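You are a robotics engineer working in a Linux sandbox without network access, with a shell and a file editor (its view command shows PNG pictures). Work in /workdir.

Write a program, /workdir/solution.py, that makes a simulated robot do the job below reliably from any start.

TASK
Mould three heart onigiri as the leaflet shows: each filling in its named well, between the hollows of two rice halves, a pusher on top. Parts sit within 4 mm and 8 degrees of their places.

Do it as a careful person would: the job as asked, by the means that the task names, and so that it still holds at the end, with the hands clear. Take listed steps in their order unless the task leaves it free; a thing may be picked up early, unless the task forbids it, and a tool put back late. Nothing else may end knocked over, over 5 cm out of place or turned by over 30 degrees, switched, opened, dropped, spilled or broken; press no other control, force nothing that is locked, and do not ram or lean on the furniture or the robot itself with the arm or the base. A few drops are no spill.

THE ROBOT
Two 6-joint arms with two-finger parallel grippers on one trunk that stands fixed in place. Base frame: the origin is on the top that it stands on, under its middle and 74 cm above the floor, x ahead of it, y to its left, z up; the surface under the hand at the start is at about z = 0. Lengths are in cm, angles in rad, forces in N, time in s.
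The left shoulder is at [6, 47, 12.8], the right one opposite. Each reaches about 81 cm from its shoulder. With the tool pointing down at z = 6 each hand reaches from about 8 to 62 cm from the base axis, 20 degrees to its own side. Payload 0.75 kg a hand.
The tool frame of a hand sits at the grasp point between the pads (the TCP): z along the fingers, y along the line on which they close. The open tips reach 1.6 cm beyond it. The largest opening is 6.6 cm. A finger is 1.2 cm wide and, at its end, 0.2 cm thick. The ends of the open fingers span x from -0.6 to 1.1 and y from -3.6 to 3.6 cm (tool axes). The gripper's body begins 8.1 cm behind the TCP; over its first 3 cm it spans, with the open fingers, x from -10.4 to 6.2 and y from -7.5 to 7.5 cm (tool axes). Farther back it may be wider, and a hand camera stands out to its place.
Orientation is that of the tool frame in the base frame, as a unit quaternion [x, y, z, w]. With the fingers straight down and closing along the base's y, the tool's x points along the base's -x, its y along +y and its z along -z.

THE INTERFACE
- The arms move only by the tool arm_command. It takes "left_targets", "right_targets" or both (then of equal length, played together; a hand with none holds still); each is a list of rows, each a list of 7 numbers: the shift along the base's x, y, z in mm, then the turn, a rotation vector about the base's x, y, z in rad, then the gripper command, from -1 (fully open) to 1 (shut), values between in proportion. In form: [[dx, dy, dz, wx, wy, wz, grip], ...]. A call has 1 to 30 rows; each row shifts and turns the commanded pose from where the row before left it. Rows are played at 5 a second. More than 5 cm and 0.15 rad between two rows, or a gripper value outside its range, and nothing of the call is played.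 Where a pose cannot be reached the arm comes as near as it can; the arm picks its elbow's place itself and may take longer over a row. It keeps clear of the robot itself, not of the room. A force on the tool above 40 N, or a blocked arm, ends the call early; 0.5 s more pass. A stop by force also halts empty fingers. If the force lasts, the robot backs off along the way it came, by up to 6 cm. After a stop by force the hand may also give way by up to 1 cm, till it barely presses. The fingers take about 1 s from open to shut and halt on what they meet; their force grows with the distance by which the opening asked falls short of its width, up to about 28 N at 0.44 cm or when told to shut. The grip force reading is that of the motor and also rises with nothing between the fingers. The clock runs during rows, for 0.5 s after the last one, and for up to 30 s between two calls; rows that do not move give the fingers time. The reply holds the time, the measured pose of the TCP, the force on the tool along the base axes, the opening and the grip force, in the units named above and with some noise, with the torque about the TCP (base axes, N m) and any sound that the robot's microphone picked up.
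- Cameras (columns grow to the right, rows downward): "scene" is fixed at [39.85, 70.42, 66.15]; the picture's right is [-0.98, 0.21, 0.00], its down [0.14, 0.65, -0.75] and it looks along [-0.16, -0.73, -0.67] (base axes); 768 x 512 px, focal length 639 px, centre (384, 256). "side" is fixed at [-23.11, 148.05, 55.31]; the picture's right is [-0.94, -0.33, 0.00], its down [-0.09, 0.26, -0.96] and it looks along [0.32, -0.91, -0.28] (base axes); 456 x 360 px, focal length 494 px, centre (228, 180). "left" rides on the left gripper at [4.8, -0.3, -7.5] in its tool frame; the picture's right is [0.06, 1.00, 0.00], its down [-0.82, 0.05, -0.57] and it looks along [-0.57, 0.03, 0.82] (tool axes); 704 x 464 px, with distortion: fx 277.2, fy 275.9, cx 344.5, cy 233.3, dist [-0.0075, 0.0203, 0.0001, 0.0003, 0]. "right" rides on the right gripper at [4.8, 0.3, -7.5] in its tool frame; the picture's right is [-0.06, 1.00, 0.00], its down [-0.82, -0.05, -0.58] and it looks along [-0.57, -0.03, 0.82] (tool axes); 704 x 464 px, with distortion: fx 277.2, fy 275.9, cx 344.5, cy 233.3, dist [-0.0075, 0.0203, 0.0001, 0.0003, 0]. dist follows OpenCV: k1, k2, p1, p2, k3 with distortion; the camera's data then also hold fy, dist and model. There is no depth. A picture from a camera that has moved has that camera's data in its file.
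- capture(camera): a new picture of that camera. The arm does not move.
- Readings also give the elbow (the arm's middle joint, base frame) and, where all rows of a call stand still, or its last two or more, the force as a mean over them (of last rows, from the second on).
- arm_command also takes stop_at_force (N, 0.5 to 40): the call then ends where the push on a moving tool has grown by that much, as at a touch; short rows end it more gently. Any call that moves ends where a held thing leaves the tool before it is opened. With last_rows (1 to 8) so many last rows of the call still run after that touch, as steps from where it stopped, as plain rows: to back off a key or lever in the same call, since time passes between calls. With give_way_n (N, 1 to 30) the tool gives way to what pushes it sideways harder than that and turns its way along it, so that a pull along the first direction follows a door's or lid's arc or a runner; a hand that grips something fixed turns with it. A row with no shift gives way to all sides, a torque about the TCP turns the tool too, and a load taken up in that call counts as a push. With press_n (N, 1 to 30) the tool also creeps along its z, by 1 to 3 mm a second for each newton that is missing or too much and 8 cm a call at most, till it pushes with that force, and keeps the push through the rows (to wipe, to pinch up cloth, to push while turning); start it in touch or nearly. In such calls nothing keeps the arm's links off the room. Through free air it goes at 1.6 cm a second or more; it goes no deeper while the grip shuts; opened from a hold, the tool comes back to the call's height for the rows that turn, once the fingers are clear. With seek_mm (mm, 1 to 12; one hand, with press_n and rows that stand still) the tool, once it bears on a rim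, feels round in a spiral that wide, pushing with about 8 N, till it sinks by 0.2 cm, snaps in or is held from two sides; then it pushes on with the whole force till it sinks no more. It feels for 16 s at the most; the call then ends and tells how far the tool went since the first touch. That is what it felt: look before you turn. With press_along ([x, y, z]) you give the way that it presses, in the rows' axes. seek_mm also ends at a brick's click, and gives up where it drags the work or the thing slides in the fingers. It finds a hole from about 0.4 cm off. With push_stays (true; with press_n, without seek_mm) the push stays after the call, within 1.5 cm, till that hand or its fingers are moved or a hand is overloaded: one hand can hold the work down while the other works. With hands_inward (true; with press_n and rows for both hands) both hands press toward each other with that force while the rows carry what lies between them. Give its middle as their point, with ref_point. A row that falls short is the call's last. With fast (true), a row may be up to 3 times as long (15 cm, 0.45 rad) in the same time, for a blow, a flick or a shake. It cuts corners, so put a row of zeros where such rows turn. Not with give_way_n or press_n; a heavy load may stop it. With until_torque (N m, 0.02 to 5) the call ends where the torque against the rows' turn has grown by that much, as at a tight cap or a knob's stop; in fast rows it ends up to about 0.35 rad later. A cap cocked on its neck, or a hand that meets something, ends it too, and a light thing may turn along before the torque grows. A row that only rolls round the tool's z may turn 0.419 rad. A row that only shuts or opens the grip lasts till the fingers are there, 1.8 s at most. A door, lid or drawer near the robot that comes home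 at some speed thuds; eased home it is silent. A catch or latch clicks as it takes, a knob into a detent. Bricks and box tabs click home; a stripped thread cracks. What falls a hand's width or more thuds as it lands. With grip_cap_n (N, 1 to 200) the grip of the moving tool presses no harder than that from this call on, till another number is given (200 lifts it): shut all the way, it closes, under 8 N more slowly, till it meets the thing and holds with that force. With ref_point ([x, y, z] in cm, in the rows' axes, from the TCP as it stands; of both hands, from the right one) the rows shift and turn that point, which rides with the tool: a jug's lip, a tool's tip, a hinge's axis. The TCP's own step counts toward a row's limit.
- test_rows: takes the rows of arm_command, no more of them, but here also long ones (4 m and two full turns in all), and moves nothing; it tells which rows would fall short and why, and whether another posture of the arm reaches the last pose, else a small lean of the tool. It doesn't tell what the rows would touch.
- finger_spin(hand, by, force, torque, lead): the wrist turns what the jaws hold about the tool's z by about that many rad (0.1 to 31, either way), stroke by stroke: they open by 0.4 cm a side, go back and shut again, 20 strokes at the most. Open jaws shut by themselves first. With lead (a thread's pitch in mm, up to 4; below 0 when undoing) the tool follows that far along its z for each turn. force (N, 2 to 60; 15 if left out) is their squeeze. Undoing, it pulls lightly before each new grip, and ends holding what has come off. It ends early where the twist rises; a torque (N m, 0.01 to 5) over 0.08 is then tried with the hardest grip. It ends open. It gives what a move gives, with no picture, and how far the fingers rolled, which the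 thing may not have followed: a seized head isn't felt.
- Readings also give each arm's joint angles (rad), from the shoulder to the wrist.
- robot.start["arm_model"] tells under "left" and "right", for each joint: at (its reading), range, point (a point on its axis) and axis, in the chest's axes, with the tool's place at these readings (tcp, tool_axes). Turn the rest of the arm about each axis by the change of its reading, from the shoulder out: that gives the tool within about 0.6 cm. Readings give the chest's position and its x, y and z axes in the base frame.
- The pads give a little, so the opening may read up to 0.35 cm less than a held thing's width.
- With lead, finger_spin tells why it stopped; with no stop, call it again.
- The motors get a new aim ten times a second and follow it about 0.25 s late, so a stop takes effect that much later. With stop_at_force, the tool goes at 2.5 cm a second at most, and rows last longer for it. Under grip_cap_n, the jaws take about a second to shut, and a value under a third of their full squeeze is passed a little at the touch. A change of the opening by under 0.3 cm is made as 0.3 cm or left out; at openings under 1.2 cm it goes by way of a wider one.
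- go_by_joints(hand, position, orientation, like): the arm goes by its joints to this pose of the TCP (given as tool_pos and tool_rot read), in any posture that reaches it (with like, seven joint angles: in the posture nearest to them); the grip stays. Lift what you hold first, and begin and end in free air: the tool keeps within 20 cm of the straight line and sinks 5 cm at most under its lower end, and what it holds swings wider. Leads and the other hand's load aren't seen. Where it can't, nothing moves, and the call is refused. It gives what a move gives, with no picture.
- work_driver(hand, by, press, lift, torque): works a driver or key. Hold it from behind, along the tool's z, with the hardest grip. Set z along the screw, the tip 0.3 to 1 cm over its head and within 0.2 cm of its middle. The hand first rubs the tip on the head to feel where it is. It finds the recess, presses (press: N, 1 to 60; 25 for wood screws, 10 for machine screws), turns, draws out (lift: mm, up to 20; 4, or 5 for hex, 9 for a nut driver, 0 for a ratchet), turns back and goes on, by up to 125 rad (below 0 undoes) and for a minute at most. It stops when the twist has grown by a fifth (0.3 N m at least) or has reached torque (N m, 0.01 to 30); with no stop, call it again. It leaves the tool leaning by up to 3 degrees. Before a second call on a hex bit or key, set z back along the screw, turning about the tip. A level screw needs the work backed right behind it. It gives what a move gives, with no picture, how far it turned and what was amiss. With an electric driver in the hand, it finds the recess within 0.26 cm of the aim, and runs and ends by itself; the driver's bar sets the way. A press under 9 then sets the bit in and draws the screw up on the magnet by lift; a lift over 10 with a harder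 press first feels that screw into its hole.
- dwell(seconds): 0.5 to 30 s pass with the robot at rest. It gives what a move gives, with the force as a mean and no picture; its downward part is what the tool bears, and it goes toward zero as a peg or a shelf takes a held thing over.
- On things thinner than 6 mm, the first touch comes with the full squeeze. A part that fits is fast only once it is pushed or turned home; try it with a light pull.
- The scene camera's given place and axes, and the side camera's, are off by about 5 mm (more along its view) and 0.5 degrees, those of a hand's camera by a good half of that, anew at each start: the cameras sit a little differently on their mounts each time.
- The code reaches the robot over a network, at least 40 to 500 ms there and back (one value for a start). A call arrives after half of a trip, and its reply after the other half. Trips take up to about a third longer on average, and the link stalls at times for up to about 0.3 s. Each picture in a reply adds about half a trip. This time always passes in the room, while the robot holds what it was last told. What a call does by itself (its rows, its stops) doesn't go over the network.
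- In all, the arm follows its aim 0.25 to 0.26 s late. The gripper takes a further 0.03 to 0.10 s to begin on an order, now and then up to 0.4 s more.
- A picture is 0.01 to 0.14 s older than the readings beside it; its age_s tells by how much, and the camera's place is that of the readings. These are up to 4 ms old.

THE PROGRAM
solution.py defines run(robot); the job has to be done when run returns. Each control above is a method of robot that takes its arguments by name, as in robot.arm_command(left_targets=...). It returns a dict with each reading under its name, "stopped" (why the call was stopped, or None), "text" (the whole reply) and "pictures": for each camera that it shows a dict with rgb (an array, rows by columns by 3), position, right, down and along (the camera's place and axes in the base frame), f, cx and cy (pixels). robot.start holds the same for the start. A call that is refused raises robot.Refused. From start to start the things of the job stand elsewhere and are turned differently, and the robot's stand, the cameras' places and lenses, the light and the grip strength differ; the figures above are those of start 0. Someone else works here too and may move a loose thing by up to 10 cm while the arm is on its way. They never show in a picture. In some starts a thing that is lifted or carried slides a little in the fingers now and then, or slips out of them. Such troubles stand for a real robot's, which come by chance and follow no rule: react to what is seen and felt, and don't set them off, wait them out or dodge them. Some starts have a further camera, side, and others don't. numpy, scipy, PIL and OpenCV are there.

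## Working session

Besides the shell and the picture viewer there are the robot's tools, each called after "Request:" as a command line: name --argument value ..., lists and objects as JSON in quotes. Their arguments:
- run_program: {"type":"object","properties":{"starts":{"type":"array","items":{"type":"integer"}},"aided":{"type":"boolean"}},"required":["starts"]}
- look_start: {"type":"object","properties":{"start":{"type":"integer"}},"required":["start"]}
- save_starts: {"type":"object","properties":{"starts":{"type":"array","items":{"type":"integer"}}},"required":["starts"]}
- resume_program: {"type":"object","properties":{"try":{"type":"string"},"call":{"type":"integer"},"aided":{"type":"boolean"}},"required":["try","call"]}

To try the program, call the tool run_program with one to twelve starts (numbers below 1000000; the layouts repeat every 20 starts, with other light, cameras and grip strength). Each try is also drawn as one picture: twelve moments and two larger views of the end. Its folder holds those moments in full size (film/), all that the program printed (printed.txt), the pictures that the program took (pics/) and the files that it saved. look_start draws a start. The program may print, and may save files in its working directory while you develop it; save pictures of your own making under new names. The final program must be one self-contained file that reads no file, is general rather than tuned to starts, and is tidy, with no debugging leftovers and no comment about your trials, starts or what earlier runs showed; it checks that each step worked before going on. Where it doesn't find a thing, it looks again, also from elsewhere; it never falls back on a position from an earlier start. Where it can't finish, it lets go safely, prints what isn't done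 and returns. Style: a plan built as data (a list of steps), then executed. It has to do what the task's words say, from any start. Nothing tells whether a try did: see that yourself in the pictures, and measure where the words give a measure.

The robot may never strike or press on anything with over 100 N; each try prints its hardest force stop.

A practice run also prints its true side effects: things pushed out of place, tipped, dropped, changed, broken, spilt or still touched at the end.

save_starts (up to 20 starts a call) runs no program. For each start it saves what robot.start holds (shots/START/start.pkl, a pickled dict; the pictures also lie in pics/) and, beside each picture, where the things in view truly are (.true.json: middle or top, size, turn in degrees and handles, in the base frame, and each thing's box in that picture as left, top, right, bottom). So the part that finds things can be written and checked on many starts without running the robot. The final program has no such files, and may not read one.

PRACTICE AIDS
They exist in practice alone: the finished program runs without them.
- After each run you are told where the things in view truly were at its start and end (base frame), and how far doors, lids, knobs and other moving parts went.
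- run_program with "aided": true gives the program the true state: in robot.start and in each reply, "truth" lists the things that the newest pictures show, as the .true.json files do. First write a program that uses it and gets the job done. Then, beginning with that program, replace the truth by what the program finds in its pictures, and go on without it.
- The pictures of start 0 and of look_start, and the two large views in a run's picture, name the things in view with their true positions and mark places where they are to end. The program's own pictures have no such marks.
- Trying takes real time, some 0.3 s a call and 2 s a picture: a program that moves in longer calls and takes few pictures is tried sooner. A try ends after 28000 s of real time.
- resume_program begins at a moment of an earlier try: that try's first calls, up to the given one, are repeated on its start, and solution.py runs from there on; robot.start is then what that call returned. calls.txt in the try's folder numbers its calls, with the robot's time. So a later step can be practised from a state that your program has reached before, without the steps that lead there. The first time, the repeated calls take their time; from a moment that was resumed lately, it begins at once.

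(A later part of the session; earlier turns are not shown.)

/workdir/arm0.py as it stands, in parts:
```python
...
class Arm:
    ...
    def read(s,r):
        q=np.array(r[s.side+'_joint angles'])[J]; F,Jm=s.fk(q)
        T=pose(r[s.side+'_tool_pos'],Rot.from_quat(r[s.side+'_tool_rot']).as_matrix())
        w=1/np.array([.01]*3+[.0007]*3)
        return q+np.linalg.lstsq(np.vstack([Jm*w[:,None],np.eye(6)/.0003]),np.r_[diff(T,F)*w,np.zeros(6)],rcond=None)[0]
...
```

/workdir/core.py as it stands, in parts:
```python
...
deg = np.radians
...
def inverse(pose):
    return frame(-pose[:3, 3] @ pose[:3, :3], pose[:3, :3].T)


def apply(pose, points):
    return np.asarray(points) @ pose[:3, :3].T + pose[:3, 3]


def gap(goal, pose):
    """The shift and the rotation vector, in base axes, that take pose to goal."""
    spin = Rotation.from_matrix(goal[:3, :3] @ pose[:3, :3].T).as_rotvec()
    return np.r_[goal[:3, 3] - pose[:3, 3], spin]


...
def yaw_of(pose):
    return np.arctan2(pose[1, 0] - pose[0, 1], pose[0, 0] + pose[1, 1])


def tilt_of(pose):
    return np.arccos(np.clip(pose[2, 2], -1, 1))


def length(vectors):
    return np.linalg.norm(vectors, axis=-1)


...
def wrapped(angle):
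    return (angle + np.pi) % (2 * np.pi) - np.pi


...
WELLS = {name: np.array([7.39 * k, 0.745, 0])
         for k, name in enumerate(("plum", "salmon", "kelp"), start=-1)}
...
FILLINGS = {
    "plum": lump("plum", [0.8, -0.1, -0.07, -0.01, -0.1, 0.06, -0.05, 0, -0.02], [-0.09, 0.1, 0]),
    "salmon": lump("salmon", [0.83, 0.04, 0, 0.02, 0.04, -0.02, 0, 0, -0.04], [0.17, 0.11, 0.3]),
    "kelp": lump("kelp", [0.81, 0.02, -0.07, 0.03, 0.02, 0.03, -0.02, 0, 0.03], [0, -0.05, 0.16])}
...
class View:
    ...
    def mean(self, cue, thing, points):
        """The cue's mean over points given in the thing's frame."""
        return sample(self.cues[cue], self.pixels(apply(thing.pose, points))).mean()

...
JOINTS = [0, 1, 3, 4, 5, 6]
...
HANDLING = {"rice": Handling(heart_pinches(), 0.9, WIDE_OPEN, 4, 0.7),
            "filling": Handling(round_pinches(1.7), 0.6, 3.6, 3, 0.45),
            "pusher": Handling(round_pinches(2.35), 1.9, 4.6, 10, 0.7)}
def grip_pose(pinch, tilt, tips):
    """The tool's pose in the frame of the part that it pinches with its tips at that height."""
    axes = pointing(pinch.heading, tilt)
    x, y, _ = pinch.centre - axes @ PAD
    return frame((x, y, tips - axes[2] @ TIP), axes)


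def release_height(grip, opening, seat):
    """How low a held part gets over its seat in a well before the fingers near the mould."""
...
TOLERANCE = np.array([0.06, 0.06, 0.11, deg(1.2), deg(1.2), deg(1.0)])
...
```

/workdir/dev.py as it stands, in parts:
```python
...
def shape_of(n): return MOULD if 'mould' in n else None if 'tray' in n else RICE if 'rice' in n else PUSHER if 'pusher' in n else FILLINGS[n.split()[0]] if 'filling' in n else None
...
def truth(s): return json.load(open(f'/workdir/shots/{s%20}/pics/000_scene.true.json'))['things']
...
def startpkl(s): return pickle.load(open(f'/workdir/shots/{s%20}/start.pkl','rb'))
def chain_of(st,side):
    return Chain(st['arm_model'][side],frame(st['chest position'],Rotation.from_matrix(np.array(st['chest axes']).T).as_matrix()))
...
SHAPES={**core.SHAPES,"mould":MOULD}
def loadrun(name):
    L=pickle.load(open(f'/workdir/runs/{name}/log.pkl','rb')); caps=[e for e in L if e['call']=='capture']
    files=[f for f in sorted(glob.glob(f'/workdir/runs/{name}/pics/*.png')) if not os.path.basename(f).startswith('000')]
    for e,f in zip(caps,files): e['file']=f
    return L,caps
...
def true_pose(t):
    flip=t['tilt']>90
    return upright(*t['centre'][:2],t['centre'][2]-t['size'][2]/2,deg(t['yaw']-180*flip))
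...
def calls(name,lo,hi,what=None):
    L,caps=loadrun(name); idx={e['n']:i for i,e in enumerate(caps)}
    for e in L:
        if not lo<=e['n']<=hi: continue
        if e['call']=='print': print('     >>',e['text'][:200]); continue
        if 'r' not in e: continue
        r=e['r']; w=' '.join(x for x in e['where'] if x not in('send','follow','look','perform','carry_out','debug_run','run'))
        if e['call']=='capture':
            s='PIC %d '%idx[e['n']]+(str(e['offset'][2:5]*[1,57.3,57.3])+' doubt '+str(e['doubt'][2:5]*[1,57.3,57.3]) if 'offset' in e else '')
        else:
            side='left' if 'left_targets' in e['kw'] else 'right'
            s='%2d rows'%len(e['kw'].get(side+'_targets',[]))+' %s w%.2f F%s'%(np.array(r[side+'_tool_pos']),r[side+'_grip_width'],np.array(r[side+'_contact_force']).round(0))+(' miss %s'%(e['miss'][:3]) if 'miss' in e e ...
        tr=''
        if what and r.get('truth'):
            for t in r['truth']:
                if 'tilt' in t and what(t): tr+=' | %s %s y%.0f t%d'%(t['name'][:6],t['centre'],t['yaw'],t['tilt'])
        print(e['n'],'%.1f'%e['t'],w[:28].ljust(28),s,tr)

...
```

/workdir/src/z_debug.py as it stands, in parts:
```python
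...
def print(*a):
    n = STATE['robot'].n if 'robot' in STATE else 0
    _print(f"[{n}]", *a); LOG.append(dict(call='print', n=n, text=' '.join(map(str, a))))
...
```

```bash
cd /workdir; python - <<'E'
import re
s=open('dev.py').read()
s=s.replace("""s='PIC %d '%idx[e['n']]+(str(e['offset'][2:5]*[1,57.3,57.3])+' doubt '+str(e['doubt'][2:5]*[1,57.3,57.3]) if 'offset' in e else '')""",
"""s='PIC %d '%idx[e['n']]+(' corr '+str(gap(e['tool'],e['before']['tool'])*[1,1,1,57.3,57.3,57.3]) if 'before' in e else '')""")
s=s.replace("""(' miss %s'%(e['miss'][:3]) if 'miss' in e else '')""","""(' miss %s'%(e['miss'][:3]) if 'miss' in e else '')+(' err %s'%((e['settled']/TOLERANCE).round(1)) if 'settled' in e else '')""")
s+='''
def rel(name,lo=0,hi=10**9):
    """held part: believed and true place relative to its well, in the mould's frame"""
    L,caps=loadrun(name); out=[]
    for i,e in enumerate(caps):
        if not lo<=e['n']<=hi or e.get('in_hand') is None or not e['r'].get('truth'): continue
        M=[d for d in e['things'] if d['name']=='mould']; T=[t for t in e['r']['truth'] if 'foot_top_z' in t]; TM=[t for t in T if 'mould' in t['name']]
        sh=SHAPES[e['step'][0]]; P=e['tool']@e['in_hand']; c=apply(P,Z*sh.height/2); cand=[t for t in T if shape_of(t['name']) is sh]
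        if not (M and TM and cand) or 'place' not in e['where']: continue
        t=min(cand,key=lambda t:length(np.array(t['centre'])-c)); w=WELLS[e['step'][1]]
        out.append(dict(i=i,n=e['n'],step=e['step'],est=apply(inverse(M[0]['pose']),c)-w,true=apply(inverse(true_pose(TM[0])),t['centre'])-w,tilt=min(t['tilt'],180-t['tilt']),etilt=np.degrees(tilt_of(P)),tool=inverse(M[0]['pose'])@e['tool'],w=e['opening'],last=i+1<len(caps) and caps[i+1].get('in_hand') is None))
    return out
'''
open('dev.py','w').write(s)
E
python - <<'E'
from dev import *
for s in (3,5,7,10,13,24):
    name=f'008_start{s}'; L,caps=loadrun(name); P=[e for e in L if e['call']=='placed']
    for r in rel(name):
        if r['last'] and r['step'][0] in FILLINGS: print(s,r['n'],r['step'][0][:4],'est',r['est'],'true',r['true'],'tilt',r['tilt'],'w',r['w'],'|',[p['line'] for p in P if p['n']>r['n']][0][6:])
calls('008_start7',160,190,lambda t:'salmon' in t['name'] or 'mould' in t['name'])
E
```

```text
3 153 plum est [-0.06  0.02  5.11] true [-0.09  0.02  4.75] tilt 0 w 1.62 | plum>plum h135 t20 seated | [-0.09  0.02  2.5 ] yaw 66 tilt 0
3 180 salm est [-0.06  0.05  4.53] true [-0.07  0.16  4.45] tilt 1 w 1.66 | salmon>salmon h45 t5 seated | [-0.07  0.16  2.5 ] yaw 17 tilt 0
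3 214 kelp est [0.07 0.06 3.96] true [0.04 0.1  3.95] tilt 1 w 1.66 | kelp>kelp h270 t15 seated | [0.04 0.1  2.5 ] yaw -36 tilt 0
5 155 plum est [-0.01 -0.09  4.54] true [-0.02 -0.07  4.55] tilt 0 w 1.62 | plum>plum h135 t10 seated | [-0.02 -0.07  2.5 ] yaw 68 tilt 0
5 190 salm est [-0.04 -0.02  4.59] true [-0.01 -0.05  4.55] tilt 0 w 1.68 | salmon>salmon h270 t15 seated | [-0.11 -0.05  2.5 ] yaw 63 tilt 0
5 223 kelp est [ 0.01 -0.06  4.96] true [ 0.1  -0.01  4.95] tilt 1 w 1.68 | kelp>kelp h270 t20 seated | [ 0.1  -0.01  2.5 ] yaw 86 tilt 0
7 146 plum est [0.09 0.11 4.4 ] true [0.13 0.18 4.25] tilt 0 w 1.63 | plum>plum h135 t20 seated | [0.13 0.18 2.5 ] yaw 97 tilt 0
7 185 salm est [-0.05 -0.08  4.69] true [-0.04 -0.05  4.65] tilt 0 w 1.75 | salmon>salmon h225 t5 seated | [0.14 0.46 2.6 ] yaw 21 tilt 40
7 216 kelp est [-0.02  0.04  4.05] true [-0.02  0.04  3.95] tilt 1 w 1.75 | kelp>kelp h270 t15 seated | [-0.02  0.04  2.5 ] yaw 5 tilt 0
10 149 plum est [-0.01 -0.02  4.55] true [-0.09 -0.09  4.55] tilt 0 w 1.64 | plum>plum h270 t15 seated | [-0.09 -0.09  2.5 ] yaw 67 tilt 0
10 181 salm est [0.07 0.11 5.08] true [0.01 0.08 4.85] tilt 0 w 1.68 | salmon>salmon h15 t10 seated | [0.01 0.08 2.5 ] yaw -68 tilt 0
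10 215 kelp est [0.02 0.07 4.71] true [-0.03  0.08  4.75] tilt 0 w 1.68 | kelp>kelp h15 t15 seated | [-0.03  0.08  2.5 ] yaw -59 tilt 0
13 228 plum est [0.04 0.08 4.69] true [0.02 0.11 4.35] tilt 1 w 1.62 | plum>plum h270 t15 seated | [0.02 0.11 2.5 ] yaw 90 tilt 0
13 261 salm est [ 0.02 -0.02  4.93] true [0.13 0.05 4.75] tilt 0 w 1.65 | salmon>salmon h270 t20 seated | [0.13 0.05 2.5 ] yaw 91 tilt 0
13 292 kelp est [-0.06  0.09  4.56] true [-0.06  0.1   4.55] tilt 0 w 1.7 | kelp>kelp h270 t15 seated | [-0.06  0.1   2.5 ] yaw 105 tilt 0
24 154 plum est [-0.03  0.05  4.41] true [-0.09  0.07  4.25] tilt 1 w 1.65 | plum>plum h270 t20 seated | [-0.01 -0.    2.5 ] yaw -104 tilt 0
24 186 salm est [-0.07  0.04  4.41] true [-0.11  0.03  4.15] tilt 0 w 1.73 | salmon>salmon h270 t15 seated | [-0.11  0.03  2.5 ] yaw -106 tilt 0
24 218 kelp est [-0.09  0.06  4.04] true [-0.14  0.13  3.95] tilt 1 w 1.7 | kelp>kelp h45 t15 seated | [-0.14  0.13  2.5 ] yaw -110 tilt 0
160 245.1 settle home_in pick <module>  2 rows [ 42.53 -23.33   2.63] w3.50 F[ 0. -0. -3.] miss [-0.13 -0.03 -0.14] err [-2.1 -0.5 -1.3 -0.2  0.3 -0. ]  | triple [34.9, -2.8, 2.6] y-93 t0 | salmon [42.4, -22.7, 1.2] y-90 t0
161 245.1 sight home_in pick <module>  PIC 53  corr [ 0.   -0.01  0.01  0.01 -0.   -0.01]  | triple [34.9, -2.8, 2.6] y-93 t0 | salmon [42.4, -22.7, 1.2] y-90 t0
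162 248.3 squeeze pick <module> _run_c  4 rows [ 42.55 -23.31   2.74] w1.75 F[ 5.  3. -0.]  | triple [34.9, -2.8, 2.6] y-93 t0 | salmon [42.4, -22.7, 1.2] y-90 t0
163 248.3 sight pick <module> _run_cod PIC 54  corr [ 0.   -0.01  0.01  0.02 -0.03  0.  ]  | triple [34.9, -2.8, 2.6] y-93 t0 | salmon [42.4, -22.7, 1.2] y-90 t0
164 250.3 settle pick <module> _run_co  4 rows [ 42.52 -23.28   5.18] w1.75 F[-1. -1. -4.] miss [-0.02  0.04 -0.03] err [-0.3  0.7 -0.3  0.   0.1  0.1]  | triple [34.9, -2.8, 2.6] y-93 t0 | salmon [42.4, -22.6, 3.7] y-90 t0
165 250.3 pick <module> _run_code _run PIC 55  corr [0. 0. 0. 0. 0. 0.]  | triple [34.9, -2.8, 2.6] y-93 t0 | salmon [42.4, -22.6, 3.7] y-90 t0
166 253.4 travel travel place <module>  9 rows [39.41 -7.37 12.41] w1.75 F[ -9. -11.  -3.] miss [-0.03 -0.1   0.01]  | triple [34.9, -2.8, 2.6] y-93 t0 | salmon [38.9, -6.6, 10.9] y-64 t0
167 253.4 sight place <module> _run_co PIC 56  corr [-0.    0.03 -0.01  0.    0.06 -0.03]  | triple [34.9, -2.8, 2.6] y-93 t0 | salmon [38.9, -6.6, 10.9] y-64 t0
168 255.9 settle place <module> _run_c  6 rows [36.18 -3.6   9.38] w1.75 F[0. 2. 3.] miss [-0.02 -0.02 -0.04] err [-0.4 -0.3 -0.4 -0.1  0.1 -0. ]  | triple [34.9, -2.8, 2.6] y-93 t0 | salmon [35.6, -2.8, 7.8] y-64 t0
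169 255.9 sight place <module> _run_co PIC 57  corr [ 0.   -0.01 -0.01 -0.13 -0.08 -0.01]  | triple [34.9, -2.8, 2.6] y-93 t0 | salmon [35.6, -2.8, 7.7] y-64 t0
170 257.9 settle home_in place <module  3 rows [36.34 -3.63  8.03] w1.75 F[1. 2. 4.] miss [ 0.13 -0.13  0.  ]  | triple [34.9, -2.8, 2.6] y-93 t0 | salmon [35.8, -2.9, 6.5] y-64 t0
171 259.1 settle home_in place <module  2 rows [36.16 -3.64  7.79] w1.75 F[3. 3. 4.] miss [-0.05 -0.1  -0.21]  | triple [34.9, -2.8, 2.6] y-93 t0 | salmon [35.6, -2.9, 6.2] y-64 t0
172 260.2 settle home_in place <module  2 rows [36.08 -3.57  7.77] w1.75 F[-1. -3. -3.] miss [-0.12  0.01 -0.2 ] err [-1.9  0.1 -1.8 -0.1  0.3  0.3]  | triple [34.9, -2.8, 2.6] y-93 t0 | salmon [35.5, -2.8, 6.2] y-64 t0
173 260.2 sight home_in place <module> PIC 58  corr [ 0.    0.01 -0.   -0.05  0.   -0.  ]  | triple [34.9, -2.8, 2.6] y-93 t0 | salmon [35.5, -2.8, 6.2] y-64 t0
174 261.8 settle home_in place <module  2 rows [36.2 -3.5  7.9] w1.75 F[ 1.  2. -1.] miss [-0.01  0.08 -0.08]  | triple [34.9, -2.8, 2.6] y-93 t0 | salmon [35.7, -2.7, 6.4] y-64 t0
175 262.9 settle home_in place <module  2 rows [36.21 -3.49  7.92] w1.75 F[ 9. 11.  0.] miss [-0.04  0.06  0.04]  | triple [34.9, -2.8, 2.6] y-93 t0 | salmon [35.7, -2.7, 6.4] y-64 t0
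176 264.1 settle home_in place <module  2 rows [36.27 -3.65  7.83] w1.75 F[ 9. 11.  0.] miss [-0.03 -0.1  -0.14] err [-0.5 -1.6 -1.6 -0.1  0.3 -0.1]  | triple [34.9, -2.8, 2.6] y-93 t0 | salmon [35.7, -2.9, 6.3] y-64 t0
177 264.1 sight home_in place <module> PIC 59  corr [ 0.    0.01 -0.01 -0.03 -0.03 -0.  ]  | triple [34.9, -2.8, 2.6] y-93 t0 | salmon [35.7, -2.9, 6.3] y-64 t0
178 265.9 settle home_in place <module  3 rows [36.25 -3.39  6.4 ] w1.75 F[2. 2. 3.] miss [0.02 0.21 0.09]  | triple [34.9, -2.8, 2.6] y-93 t0 | salmon [35.7, -2.6, 4.9] y-64 t0
179 267.1 settle home_in place <module  2 rows [36.09 -3.73  6.04] w1.75 F[1. 2. 3.] miss [-0.18 -0.16 -0.21]  | triple [34.9, -2.8, 2.6] y-93 t0 | salmon [35.5, -3.0, 4.5] y-64 t1
180 268.2 settle home_in place <module  2 rows [36.31 -3.66  6.08] w1.75 F[ 9. 14. -0.] miss [ 0.05 -0.05 -0.21] err [ 0.8 -0.8 -1.8 -0.1  0.2  0.1]  | triple [34.9, -2.8, 2.6] y-93 t0 | salmon [35.8, -2.9, 4.5] y-64 t0
181 268.2 sight home_in place <module> PIC 60  corr [-0.    0.01  0.01 -0.01 -0.01 -0.01]  | triple [34.9, -2.8, 2.6] y-93 t0 | salmon [35.8, -2.9, 4.5] y-64 t0
182 269.8 settle home_in place <module  2 rows [36.24 -3.64  6.12] w1.75 F[ 9. 12. -2.] miss [-0.03 -0.03 -0.15]  | triple [34.9, -2.8, 2.6] y-93 t0 | salmon [35.7, -2.9, 4.6] y-64 t0
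183 270.9 settle home_in place <module  2 rows [36.21 -3.63  6.16] w1.75 F[ 2.  3. -2.] miss [-0.   -0.06 -0.15]  | triple [34.9, -2.8, 2.6] y-93 t0 | salmon [35.7, -2.9, 4.6] y-64 t0
184 272.1 settle home_in place <module  2 rows [36.12 -3.57  6.23] w1.75 F[ 3.  4. -3.] miss [-0.1   0.03 -0.04] err [-1.7  0.5 -0.3 -0.1  0.2 -0.1]  | triple [34.9, -2.8, 2.6] y-93 t0 | salmon [35.6, -2.8, 4.7] y-64 t0
185 272.1 sight home_in place <module> PIC 61  corr [-0.01  0.    0.01 -0.   -0.01 -0.01]  | triple [34.9, -2.8, 2.6] y-93 t0 | salmon [35.6, -2.8, 4.7] y-64 t0
186 274.3 set_opening place <module> _  2 rows [36.12 -3.57  6.27] w2.24 F[2. 2. 1.]  | triple [34.9, -2.8, 2.6] y-93 t0 | salmon [36.1, -3.0, 2.6] y-72 t40
187 276.2 settle place <module> _run_c  6 rows [35.97 -3.73 11.17] w2.24 F[-1. -2. -5.] miss [-0.13 -0.19 -0.19] err [-2.2 -3.  -1.8 -0.1  0.1  0. ]  | triple [34.9, -2.8, 2.6] y-93 t0 | salmon [36.1, -3.0, 2.6] y-72 t40
188 278.4 set_opening place <module> _  2 rows [35.96 -3.72 11.2 ] w6.57 F[1. 2. 1.]  | triple [34.9, -2.8, 2.6] y-93 t0 | salmon [36.1, -3.0, 2.6] y-72 t40
189 278.4 sight seating <module> _run_ PIC 62  corr [ 0.01  0.01  0.01 -0.09 -0.04  0.06]  | triple [34.9, -2.8, 2.6] y-93 t0 | salmon [36.1, -3.0, 2.6] y-72 t40
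     >> t=222 salmon>salmon h225 t5 seated | [0.14 0.46 2.6 ] yaw 21 tilt 40
190 282.7 set_opening pick <module> _r  2 rows [35.96 -3.72 11.18] w3.50 F[ 0. -0.  1.]  | triple [34.9, -2.8, 2.6] y-93 t0 | salmon [36.1, -3.0, 2.6] y-72 t40
```

```bash
cd /workdir; python - <<'E'
from dev import *
h=HANDLING['filling']
print('   ',*['%4d'%x for x in range(-180,180,15)])
for t in (-20,-10,-5,0,5,10,15,20,25):
    print('%3d'%t,*['%4.1f'%release_height(grip_pose(h.pinches[0]._replace(heading=deg(x)),deg(t),.6),2.15,1.8) for x in range(-180,180,15)])
print([t for t in truth(0) if 'filling' in t['name'] or 'rice heart' in t['name']][:4])
st=startpkl(0); c=chain_of(st,'right'); print(c.limits)
for s in (3,7):
    L,caps=loadrun(f'008_start{s}'); last=None
    for e in L:
        if 'r' in e and e['r'].get('truth'):
            m=[t for t in e['r']['truth'] if 'mould' in t['name']]
            if m:
                k=(m[0]['centre'],m[0]['yaw'])
                if k!=last: print(s,e['n'],e['where'][2:6],k)
                last=k
E
```

```text
    -180 -165 -150 -135 -120 -105  -90  -75  -60  -45  -30  -15    0   15   30   45   60   75   90  105  120  135  150  165
-20  4.3  4.0  3.6  3.9  4.3  4.4  4.3  4.4  4.3  3.9  3.6  4.0  4.3  4.4  4.3  4.0  3.6  3.4  2.9  3.4  3.6  4.0  4.3  4.4
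-10  3.9  3.6  3.6  3.6  4.0  4.2  4.0  4.2  4.0  3.6  3.6  3.6  3.9  4.2  4.0  3.7  3.6  3.6  3.4  3.6  3.6  3.7  4.0  4.2
 -5  3.8  3.6  3.8  3.5  3.9  3.9  3.9  3.9  3.9  3.5  3.8  3.6  3.8  3.9  3.9  3.6  3.6  3.8  3.5  3.8  3.6  3.6  3.9  3.9
  0  3.5  3.8  3.8  3.5  3.8  3.8  3.6  3.8  3.8  3.5  3.8  3.8  3.5  3.8  3.8  3.5  3.6  3.8  3.6  3.8  3.6  3.5  3.8  3.8
  5  3.7  3.8  3.8  3.5  3.5  3.7  3.4  3.7  3.5  3.5  3.8  3.8  3.7  3.7  3.7  3.4  3.8  3.8  3.7  3.8  3.8  3.4  3.7  3.7
 10  3.7  3.9  3.9  3.6  3.4  3.4  3.1  3.4  3.4  3.6  3.9  3.9  3.7  3.5  3.4  3.5  3.9  3.9  3.9  3.9  3.9  3.5  3.4  3.5
 15  3.8  3.9  3.9  3.7  3.4  3.4  2.9  3.4  3.4  3.7  3.9  3.9  3.8  3.7  3.4  3.5  3.9  3.9  3.9  3.9  3.9  3.5  3.4  3.7
 20  4.0  4.0  4.0  3.7  3.3  3.1  2.8  3.1  3.3  3.7  4.0  4.0  4.0  3.7  3.4  3.6  4.0  4.1  4.0  4.1  4.0  3.6  3.4  3.7
 25  4.0  4.1  4.0  3.8  3.4  3.0  2.9  3.0  3.4  3.8  4.0  4.1  4.0  3.8  3.6  3.7  4.0  4.1  4.0  4.1  4.0  3.7  3.6  3.8
[{'name': 'rice heart half', 'centre': [25.5, 20.7, 1.2], 'size': [5.5, 4.9, 1.6], 'yaw': -90.0, 'tilt': 0, 'foot_top_z': [0.4, 2.0], 'box': [391, 345, 431, 384]}, {'name': 'rice heart half', 'centre': [26.2, 30.3, 1.2], 'size': [5.5, 4.9, 1.6], 'yaw': 81.0, 'tilt': 180, 'foot_top_z': [0.4, 2.0], 'box': [405, 405, 448, 451]}, {'name': 'plum filling', 'centre': [35.4, -22.7, 1.2], 'size': [1.8, 1.7, 1.6], 'yaw': -90.0, 'tilt': 0, 'foot_top_z': [0.4, 2.0], 'box': [291, 177, 301, 187]}, {'name': 'rice heart half', 'centre': [33.8, 20.1, 1.2], 'size': [5.5, 4.9, 1.6], 'yaw': -99.0, 'tilt': 0, 'foot_top_z': [0.4, 2.0], 'box': [328, 352, 367, 391]}]
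[[-3.05 -1.82  0.03 -3.05 -1.83 -3.05]
 [ 3.05  1.22  3.11  3.05  2.2   3.05]]
3 1 ['travel', 'travel', 'park', 'withdraw'] ([31.9, -1.7, 2.6], -88.0)
3 272 ['settle', 'home_in', 'place', 'perform'] ([32.0, -1.7, 2.6], -88.0)
3 317 ['place', 'perform', 'carry_out', 'run'] ([32.0, -1.6, 2.6], -88.0)
7 1 ['travel', 'travel', 'park', 'withdraw'] ([34.9, -2.8, 2.6], -93.0)
7 294 ['settle', 'home_in', 'place', 'perform'] ([34.9, -2.7, 2.6], -93.0)
7 298 ['settle', 'home_in', 'place', 'perform'] ([35.1, -2.8, 2.6], -93.0)
```

```bash
cd /workdir; python - <<'E'
from dev import *
def show(s,lo,hi):
    name=f'008_start{s}'; L,caps=loadrun(name); R={r['n']:r for r in rel(name,lo,hi)}; st=[e for e in L if e['call']=='choose' and e['n']<=hi][-1]['step']
    for e in L:
        if not lo<=e['n']<=hi: continue
        if e['call']=='print': print('   >>',e['text'][:100]); continue
        if 'r' not in e: continue
        r=e['r']; T=[t for t in r['truth'] if 'foot_top_z' in t]; TM=[t for t in T if 'mould' in t['name']]; tr=''
        if TM:
            c=[(apply(inverse(true_pose(TM[0])),t['centre'])-WELLS[st[1]],t) for t in T if shape_of(t['name']) is SHAPES[st[0]]]
            c=[x for x in c if length(x[0][:2])<3 and x[0][2]>2.4]
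            if c: p,t=max(c,key=lambda x:x[0][2]); tr='true %s t%d y%d'%(p,min(t['tilt'],180-t['tilt']),np.degrees(wrapped(yaw_of(true_pose(t))-deg(TM[0]['yaw']))))
        if e['call']=='capture': print(e['n'],'PIC',tr,*(('est',R[e['n']]['est'],'tool',R[e['n']]['tool'][:3,3]-WELLS[st[1]]) if e['n'] in R else ''))
        else:
            side='left' if 'left_targets' in e['kw'] else 'right'
            print(e['n'],e['where'][2][:7],tr,'w%.2f F%s'%(r[side+'_grip_width'],np.array(r[side+'_contact_force']).round(0)),'miss',e.get('miss',np.zeros(3))[:3])
show(3,255,277); print(); show(7,284,300)
E
```

```text
255 settle true [-0.09  0.02  6.35] t1 y0 w4.64 F[ 2. -3. -3.] miss [-0.03  0.2   0.02]
256 settle true [0.02 0.11 6.45] t1 y0 w4.64 F[-1.  1. -3.] miss [-0.05 -0.    0.17]
257 settle true [0.12 0.11 6.45] t0 y0 w4.64 F[ 4. -8. -0.] miss [-0.03 -0.08 -0.06]
258 PIC true [0.12 0.11 6.45] t0 y0 est [0.23 0.07 6.52] tool [0.94 0.19 8.58]
259 settle true [-0.29 -0.08  6.05] t3 y0 w4.64 F[-0.  2.  2.] miss [-0.14  0.25 -0.16]
260 settle true [0.02 0.11 6.05] t3 y0 w4.64 F[ 4. -8. -2.] miss [-0.08  0.06 -0.22]
261 settle true [0.02 0.11 6.15] t3 y0 w4.64 F[ 2. -6. -1.] miss [-0.08 -0.01 -0.18]
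262 PIC true [0.02 0.11 6.15] t3 y0 est [0.14 0.04 6.25] tool [0.9  0.12 8.36]
   >>    slid [0.06 0.   0.06]
263 settle true [0.12 0.21 5.25] t5 y0 w4.62 F[-1.  1.  4.] miss [ 0.1  -0.03  0.28]
264 settle true [0.02 0.11 4.85] t6 y0 w4.64 F[0. 2. 1.] miss [-0.03  0.02 -0.15]
265 settle true [-0.08  0.12  4.85] t6 y0 w4.64 F[  5. -11.  -1.] miss [ 0.03  0.07 -0.15]
266 PIC true [-0.08  0.12  4.85] t6 y0 est [0.05 0.01 4.81] tool [0.82 0.08 6.98]
   >>    slid [0.06 0.   0.12]
267 settle true [-0.09  0.02  4.85] t5 y0 w4.64 F[ 5. -9. -2.] miss [-0.09  0.15 -0.23]
268 settle true [-0.08  0.12  4.95] t6 y0 w4.64 F[ 4. -6. -3.] miss [-0.02  0.08 -0.11]
269 settle true [0.02 0.21 5.05] t5 y0 w4.62 F[ 0.  0. -4.] miss [ 0.04 -0.02 -0.04]
270 PIC true [0.02 0.21 5.05] t5 y0 est [0.17 0.08 4.93] tool [0.92 0.14 7.16]
   >>    slid [0.06 0.   0.18]
271 settle true [-0.19  0.02  5.15] t6 y0 w4.64 F[ 1. -3. -3.] miss [-0.23  0.19  0.05]
272 settle true [0.12 0.11 5.15] t6 y0 w4.62 F[  4. -12.  -0.] miss [ 0.01 -0.08  0.09]
273 settle true [-0.09  0.02  5.15] t5 y0 w4.64 F[ 2. -3. -3.] miss [-0.    0.17 -0.06]
274 PIC true [-0.09  0.02  5.15] t5 y0 est [0.01 0.08 5.13] tool [0.79 0.13 7.33]
275 place true [-0.08  0.12  3.35] t0 y0 w5.34 F[ 2. -4. -2.] miss [0. 0. 0.]
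276 settle true [-0.08  0.12  3.35] t0 y0 w5.34 F[-0.  1. -4.] miss [-0.08  0.06  0.01]
277 place true [-0.08  0.12  3.35] t0 y0 w6.59 F[ 1. -3. -3.] miss [0. 0. 0.]

284 PIC  est [-5.06 -0.06 10.63] tool [-5.86 -0.13 12.63]
285 settle true [-0.04  0.05  7.65] t0 y0 w4.60 F[-7. 11. -3.] miss [ 0.04 -0.05 -0.24]
286 PIC true [-0.04  0.05  7.65] t0 y0 est [-0.03  0.01  7.58] tool [-0.81 -0.06  9.59]
287 settle true [-0.04  0.05  6.25] t0 y0 w4.60 F[ 0. -2.  4.] miss [-0.   -0.   -0.22]
288 settle true [-0.24  0.04  6.15] t0 y0 w4.60 F[  8. -12.  -1.] miss [-0.11  0.14 -0.4 ]
289 settle true [-0.15  0.15  6.25] t0 y0 w4.60 F[  7. -12.  -1.] miss [ 0.04  0.06 -0.27]
290 PIC true [-0.15  0.15  6.25] t0 y0 est [-0.15  0.11  6.19] tool [-0.94  0.03  8.19]
291 settle true [0.05 0.16 6.65] t1 y0 w4.60 F[  8. -12.  -1.] miss [ 0.01 -0.1   0.13]
292 settle true [-0.04  0.05  6.55] t1 y0 w4.60 F[ 2. -4.  2.] miss [-0.01  0.05  0.03]
293 PIC true [-0.04  0.05  6.55] t1 y0 est [-0.05 -0.02  6.51] tool [-0.86 -0.1   8.51]
294 settle true [-0.14 -0.05  5.35] t6 y0 w4.60 F[ 1. -2.  3.] miss [-0.1   0.16  0.27]
295 settle true [-0.04 -0.05  5.15] t9 y3 w4.45 F[-1.  1.  2.] miss [-0.17 -0.13  0.11]
296 settle true [0.06 0.06 5.05] t9 y4 w4.29 F[-3.  2.  2.] miss [-0.12 -0.19  0.15]
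297 PIC true [0.06 0.06 5.05] t9 y4 est [ 0.19 -0.1   5.22] tool [-0.62 -0.18  7.21]
298 settle true [0.05 0.16 4.55] t13 y0 w3.15 F[-2.  2.  0.] miss [-0.31 -0.07 -0.21]
   >> the left arm stopped: stopped in row 2 (left hand): the held thing left the tool; the commanded pose
299 let_go true [-0.05  0.15  3.35] t0 y0 w3.61 F[ 0. -2.  1.] miss [0. 0. 0.]
300 settle true [-0.05  0.15  3.35] t0 y0 w3.61 F[ 0.  0. -3.] miss [ 0.38 -0.35  1.15]
```

```bash
cd /workdir; cat > tmp/ctl.py <<'E'
import sys; sys.path.insert(0,'.')
from dev import *
def moves(name,side):
    L,caps=loadrun(name); prev=None; out=[]
    for e in L:
        if e['call']!='arm_command' or side+'_targets' not in e['kw']: continue
        q=np.array(e['r'][side+'_joint angles'])[JOINTS]
        if 'target' in e and prev is not None and 'settle' in e['where']:
            out.append(dict(n=e['n'],q0=prev['q'],q=q,target=e['target'],way0=prev['way'],way=e['way'],aim=e['aim'],aim0=prev['aim'],where=e['where'],miss=e['miss'],lag=e['lag'],rows=len(e['kw'][side+'_targets'])))
        prev=dict(q=q,way=e.get('way',prev and prev['way']),aim=e.get('aim',prev and prev['aim']))
    return out
if __name__=='__main__':
  np.set_printoptions(precision=1)
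  for s in (3,5,7,10,13,24):
    for side in ('left','right'):
        M=moves(f'008_start{s}',side); d=np.array([m['target']-m['q0'] for m in M]); e=np.array([m['q']-m['target'] for m in M]); rev=np.array([m['way']!=m['way0'] for m in M]); w=np.array([m['way'] for m in M])
        out=''
        for j in range(3):
            mv=abs(d[:,j])>7e-4; sm=abs(d[:,j])<0.008
            for k in (mv&~rev[:,j]&~sm,mv&~rev[:,j]&sm,mv&rev[:,j]&~sm,mv&rev[:,j]&sm):
                x=(e[:,j]*w[:,j])[k]*1e3; out+=' %+4.1f/%3.1f'%(x.mean(),x.std()) if k.sum()>2 else '    -    '
            out+=' |'
        print('%2d'%s,side[0],len(M),out,'play',M[-1]['lag'][:,1]*2e3)
E
python tmp/ctl.py; python - <<'E'
import sys; sys.path.insert(0,'/workdir/tmp'); sys.path.insert(0,'/workdir')
from ctl import *
np.set_printoptions(precision=1)
for m in moves('008_start13','left'):
    if 372<m['n']<402: print(m['n'],'want',((m['target']-m['q0'])*1e3)[:3],'aim',((m['aim']-m['aim0'])*1e3)[:3],'got',((m['q']-m['q0'])*1e3)[:3],'q-aim',((m['q']-m['aim'])*1e3)[:3],'miss mm',m['miss'][:3]*10)
E
```

```text
 3 l 128  -0.1/1.7 +0.2/2.3 +1.0/2.2 +0.1/1.6 | +1.3/2.5 +0.2/3.9 -0.1/6.8 -0.1/5.0 | +2.6/6.9 +4.6/5.1 +0.3/4.7    -     | play [ 5.  35.6 15.9  3.6  8.9  5.1]
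 3 r 99  -2.2/4.1 +0.1/1.9 +0.4/3.4 +0.1/1.5 | +0.1/3.2 -0.3/3.1 +2.4/6.6 -2.3/3.0 | -1.8/4.6 +2.5/2.1 -1.2/5.3    -     | play [ 4.3 39.9 18.8  3.7  7.8  5.6]
 5 l 105  -0.7/1.0 +0.9/1.9    -     +0.2/1.8 | +1.2/3.2 -1.4/2.9 +0.8/7.1 -0.9/3.0 | -1.5/5.8 +6.0/4.1 -0.0/9.8    -     | play [ 5.7 39.9 18.8  4.6  9.2  5.9]
 5 r 99  -0.0/3.0 +0.4/1.8 +1.7/1.2 -0.1/2.1 | +0.7/3.9 -2.3/2.9 +2.7/6.3 +0.5/4.2 | -1.9/4.5 +0.5/3.9 -0.4/6.8    -     | play [ 4.6 36.3 15.5  4.1  7.8  5.6]
 7 l 129  -0.7/1.6 +0.1/1.8 +2.9/4.1 -0.3/2.2 | +1.4/5.5 -0.1/2.8 +0.9/6.9 -0.1/5.4 | -1.8/6.4 -0.9/4.8 +2.6/9.7    -     | play [ 3.7 40.2 13.8  4.   4.3  4.1]
 7 r 95  -0.5/0.6 +0.5/2.1 -1.7/2.5 +0.5/2.5 | +2.8/3.7 -0.2/2.8 -0.2/9.8 -1.4/4.2 | -2.9/6.5 +0.4/2.6 -3.2/10.3    -     | play [ 4.6 36.5 19.1  5.2  8.3  6.7]
10 l 97  -0.9/1.8 +0.2/1.3 +0.7/5.0 -0.2/1.2 | -0.4/3.4 -0.8/2.5 +1.9/4.9 -2.9/2.4 | -2.5/4.5 -1.2/3.9 -1.3/4.6    -     | play [ 4.4 38.2 16.6  3.6  7.7  5.7]
10 r 91  -1.2/1.6 -0.2/2.4 -0.7/3.3 -0.2/1.5 | +0.4/3.8 +1.2/2.9 +2.7/9.9 -2.4/2.3 | -0.7/7.2 -0.1/2.4 +1.2/10.5    -     | play [ 5.2 36.7 15.1  4.6  6.9  6.2]
13 l 275  +1.8/1.6 +0.1/1.6 -1.0/2.4 -0.6/1.8 | -0.5/4.2 +0.1/4.0 +4.6/5.2 +0.9/3.4 | -4.2/7.9 -4.4/2.7 -0.6/5.2    -     | play [ 4.1 35.6 18.3  3.  10.   4.7]
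13 r 94  -0.9/2.5 +0.1/1.7    -     -0.5/2.0 | +0.4/2.5 -1.6/2.5 +1.4/6.7 -2.3/3.4 | -1.7/4.4 +1.5/1.3 +0.4/4.7    -     | play [ 5.6 33.9 15.8  4.   5.4  4.8]
24 l 120  -1.1/2.7 +0.3/1.8    -     -0.2/1.9 | +0.9/2.3 +0.2/2.9 +2.4/5.1 -2.0/3.2 | -1.2/4.6 +4.4/3.5 +0.3/5.4    -     | play [ 6.  36.9 15.8  3.8  6.1  5.6]
24 r 85  +0.5/3.0 +0.1/1.8 -0.2/1.2 +0.3/1.9 | +0.9/3.6 +0.1/2.5 +0.1/7.6 -1.3/3.5 | -3.1/5.1 +1.0/2.5 -0.0/6.9    -     | play [ 3.9 34.2 20.1  3.6  9.4  6.5]
373 want [5.6 0.  0. ] aim [7.2 0.  0. ] got [7. 4. 0.] q-aim [ 3.2  2.6 18. ] miss mm [-1.   1.3 -1.3]
375 want [-3.6 -8.7  5. ] aim [ -6.2 -40.4   0. ] got [ -5. -11.   0.] q-aim [ 4.4 32.  18. ] miss mm [ 1.9 -0.7  2.1]
376 want [1.3 5.2 0. ] aim [ 3.8 39.7  0. ] got [0. 9. 0.] q-aim [ 0.6  1.4 18. ] miss mm [-0.6  0.7 -1.4]
377 want [ 1.2 -3.5  0. ] aim [  0.6 -36.8   0. ] got [ 0. -2.  0.] q-aim [-0.  36.2 18. ] miss mm [ 0.2  1.  -0.4]
381 want [  2.5 -54.6 -27.7] aim [  0.  -56.7 -37.8] got [  2. -56. -29.] q-aim [ 2.  33.8 24.8] miss mm [0.2 0.  0.8]
385 want [ -34.5  181.6 -214.5] aim [ -37.8  181.7 -214.4] got [ -31.  174. -200.] q-aim [ 4.  -5.1 45.6] miss mm [-2.3  1.2 -0.4]
387 want [-5.3 19.8 15.8] aim [-5.  18.4 35.3] got [-5. 28.  5.] q-aim [ 4.   4.5 15.2] miss mm [ 0.8 -1.1 -1.1]
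388 want [-0.4 -2.7  0. ] aim [  0.  -34.4   0. ] got [-2.  0.  0.] q-aim [ 2.  38.9 15.2] miss mm [ 0.1  1.  -1.6]
389 want [ 1.6 -2.6  0. ] aim [ 3. -1.  0.] got [ 0. -1.  0.] q-aim [-1.  38.9 15.2] miss mm [ 0.4  0.  -0.9]
391 want [ 1.  -9.7 11.3] aim [ 0.  -8.7  0. ] got [0. 0. 2.] q-aim [-1.  47.6 17.2] miss mm [ 0.8 -0.4 -2.5]
392 want [ 1.  -4.9  0. ] aim [0.4 1.4 0. ] got [ 0. -4.  3.] q-aim [-1.4 42.2 20.2] miss mm [-0.2  1.3 -1.6]
393 want [ 0.9 -2.4  0. ] aim [ 0.6 -1.8  0. ] got [ 2. -3.  0.] q-aim [ 0.  41.  20.2] miss mm [ 0.2 -0.8  0.5]
395 want [-1.5 -6.6 12.1] aim [-4.4  0.   0. ] got [-2.  0.  2.] q-aim [ 2.4 41.  22.2] miss mm [ 1.2 -2.2 -0.2]
396 want [1.9 0.  0. ] aim [5.1 0.  0. ] got [ 0. -2.  0.] q-aim [-2.7 39.  22.2] miss mm [0.2 0.3 1. ]
398 want [-1.2 -5.5 10.6] aim [-5.5  0.   0. ] got [0. 0. 0.] q-aim [ 2.8 39.  22.2] miss mm [ 0.2 -2.6  0.5]
399 want [-1.  0.  0.] aim [-0.4  0.   0. ] got [-2.  0.  0.] q-aim [ 1.3 39.  22.2] miss mm [ 0.1  0.8 -0.1]
400 want [0.9 0.  0. ] aim [3.8 0.  0. ] got [-2. -2.  0.] q-aim [-4.5 37.  22.2] miss mm [1.6 1.3 1. ]
```

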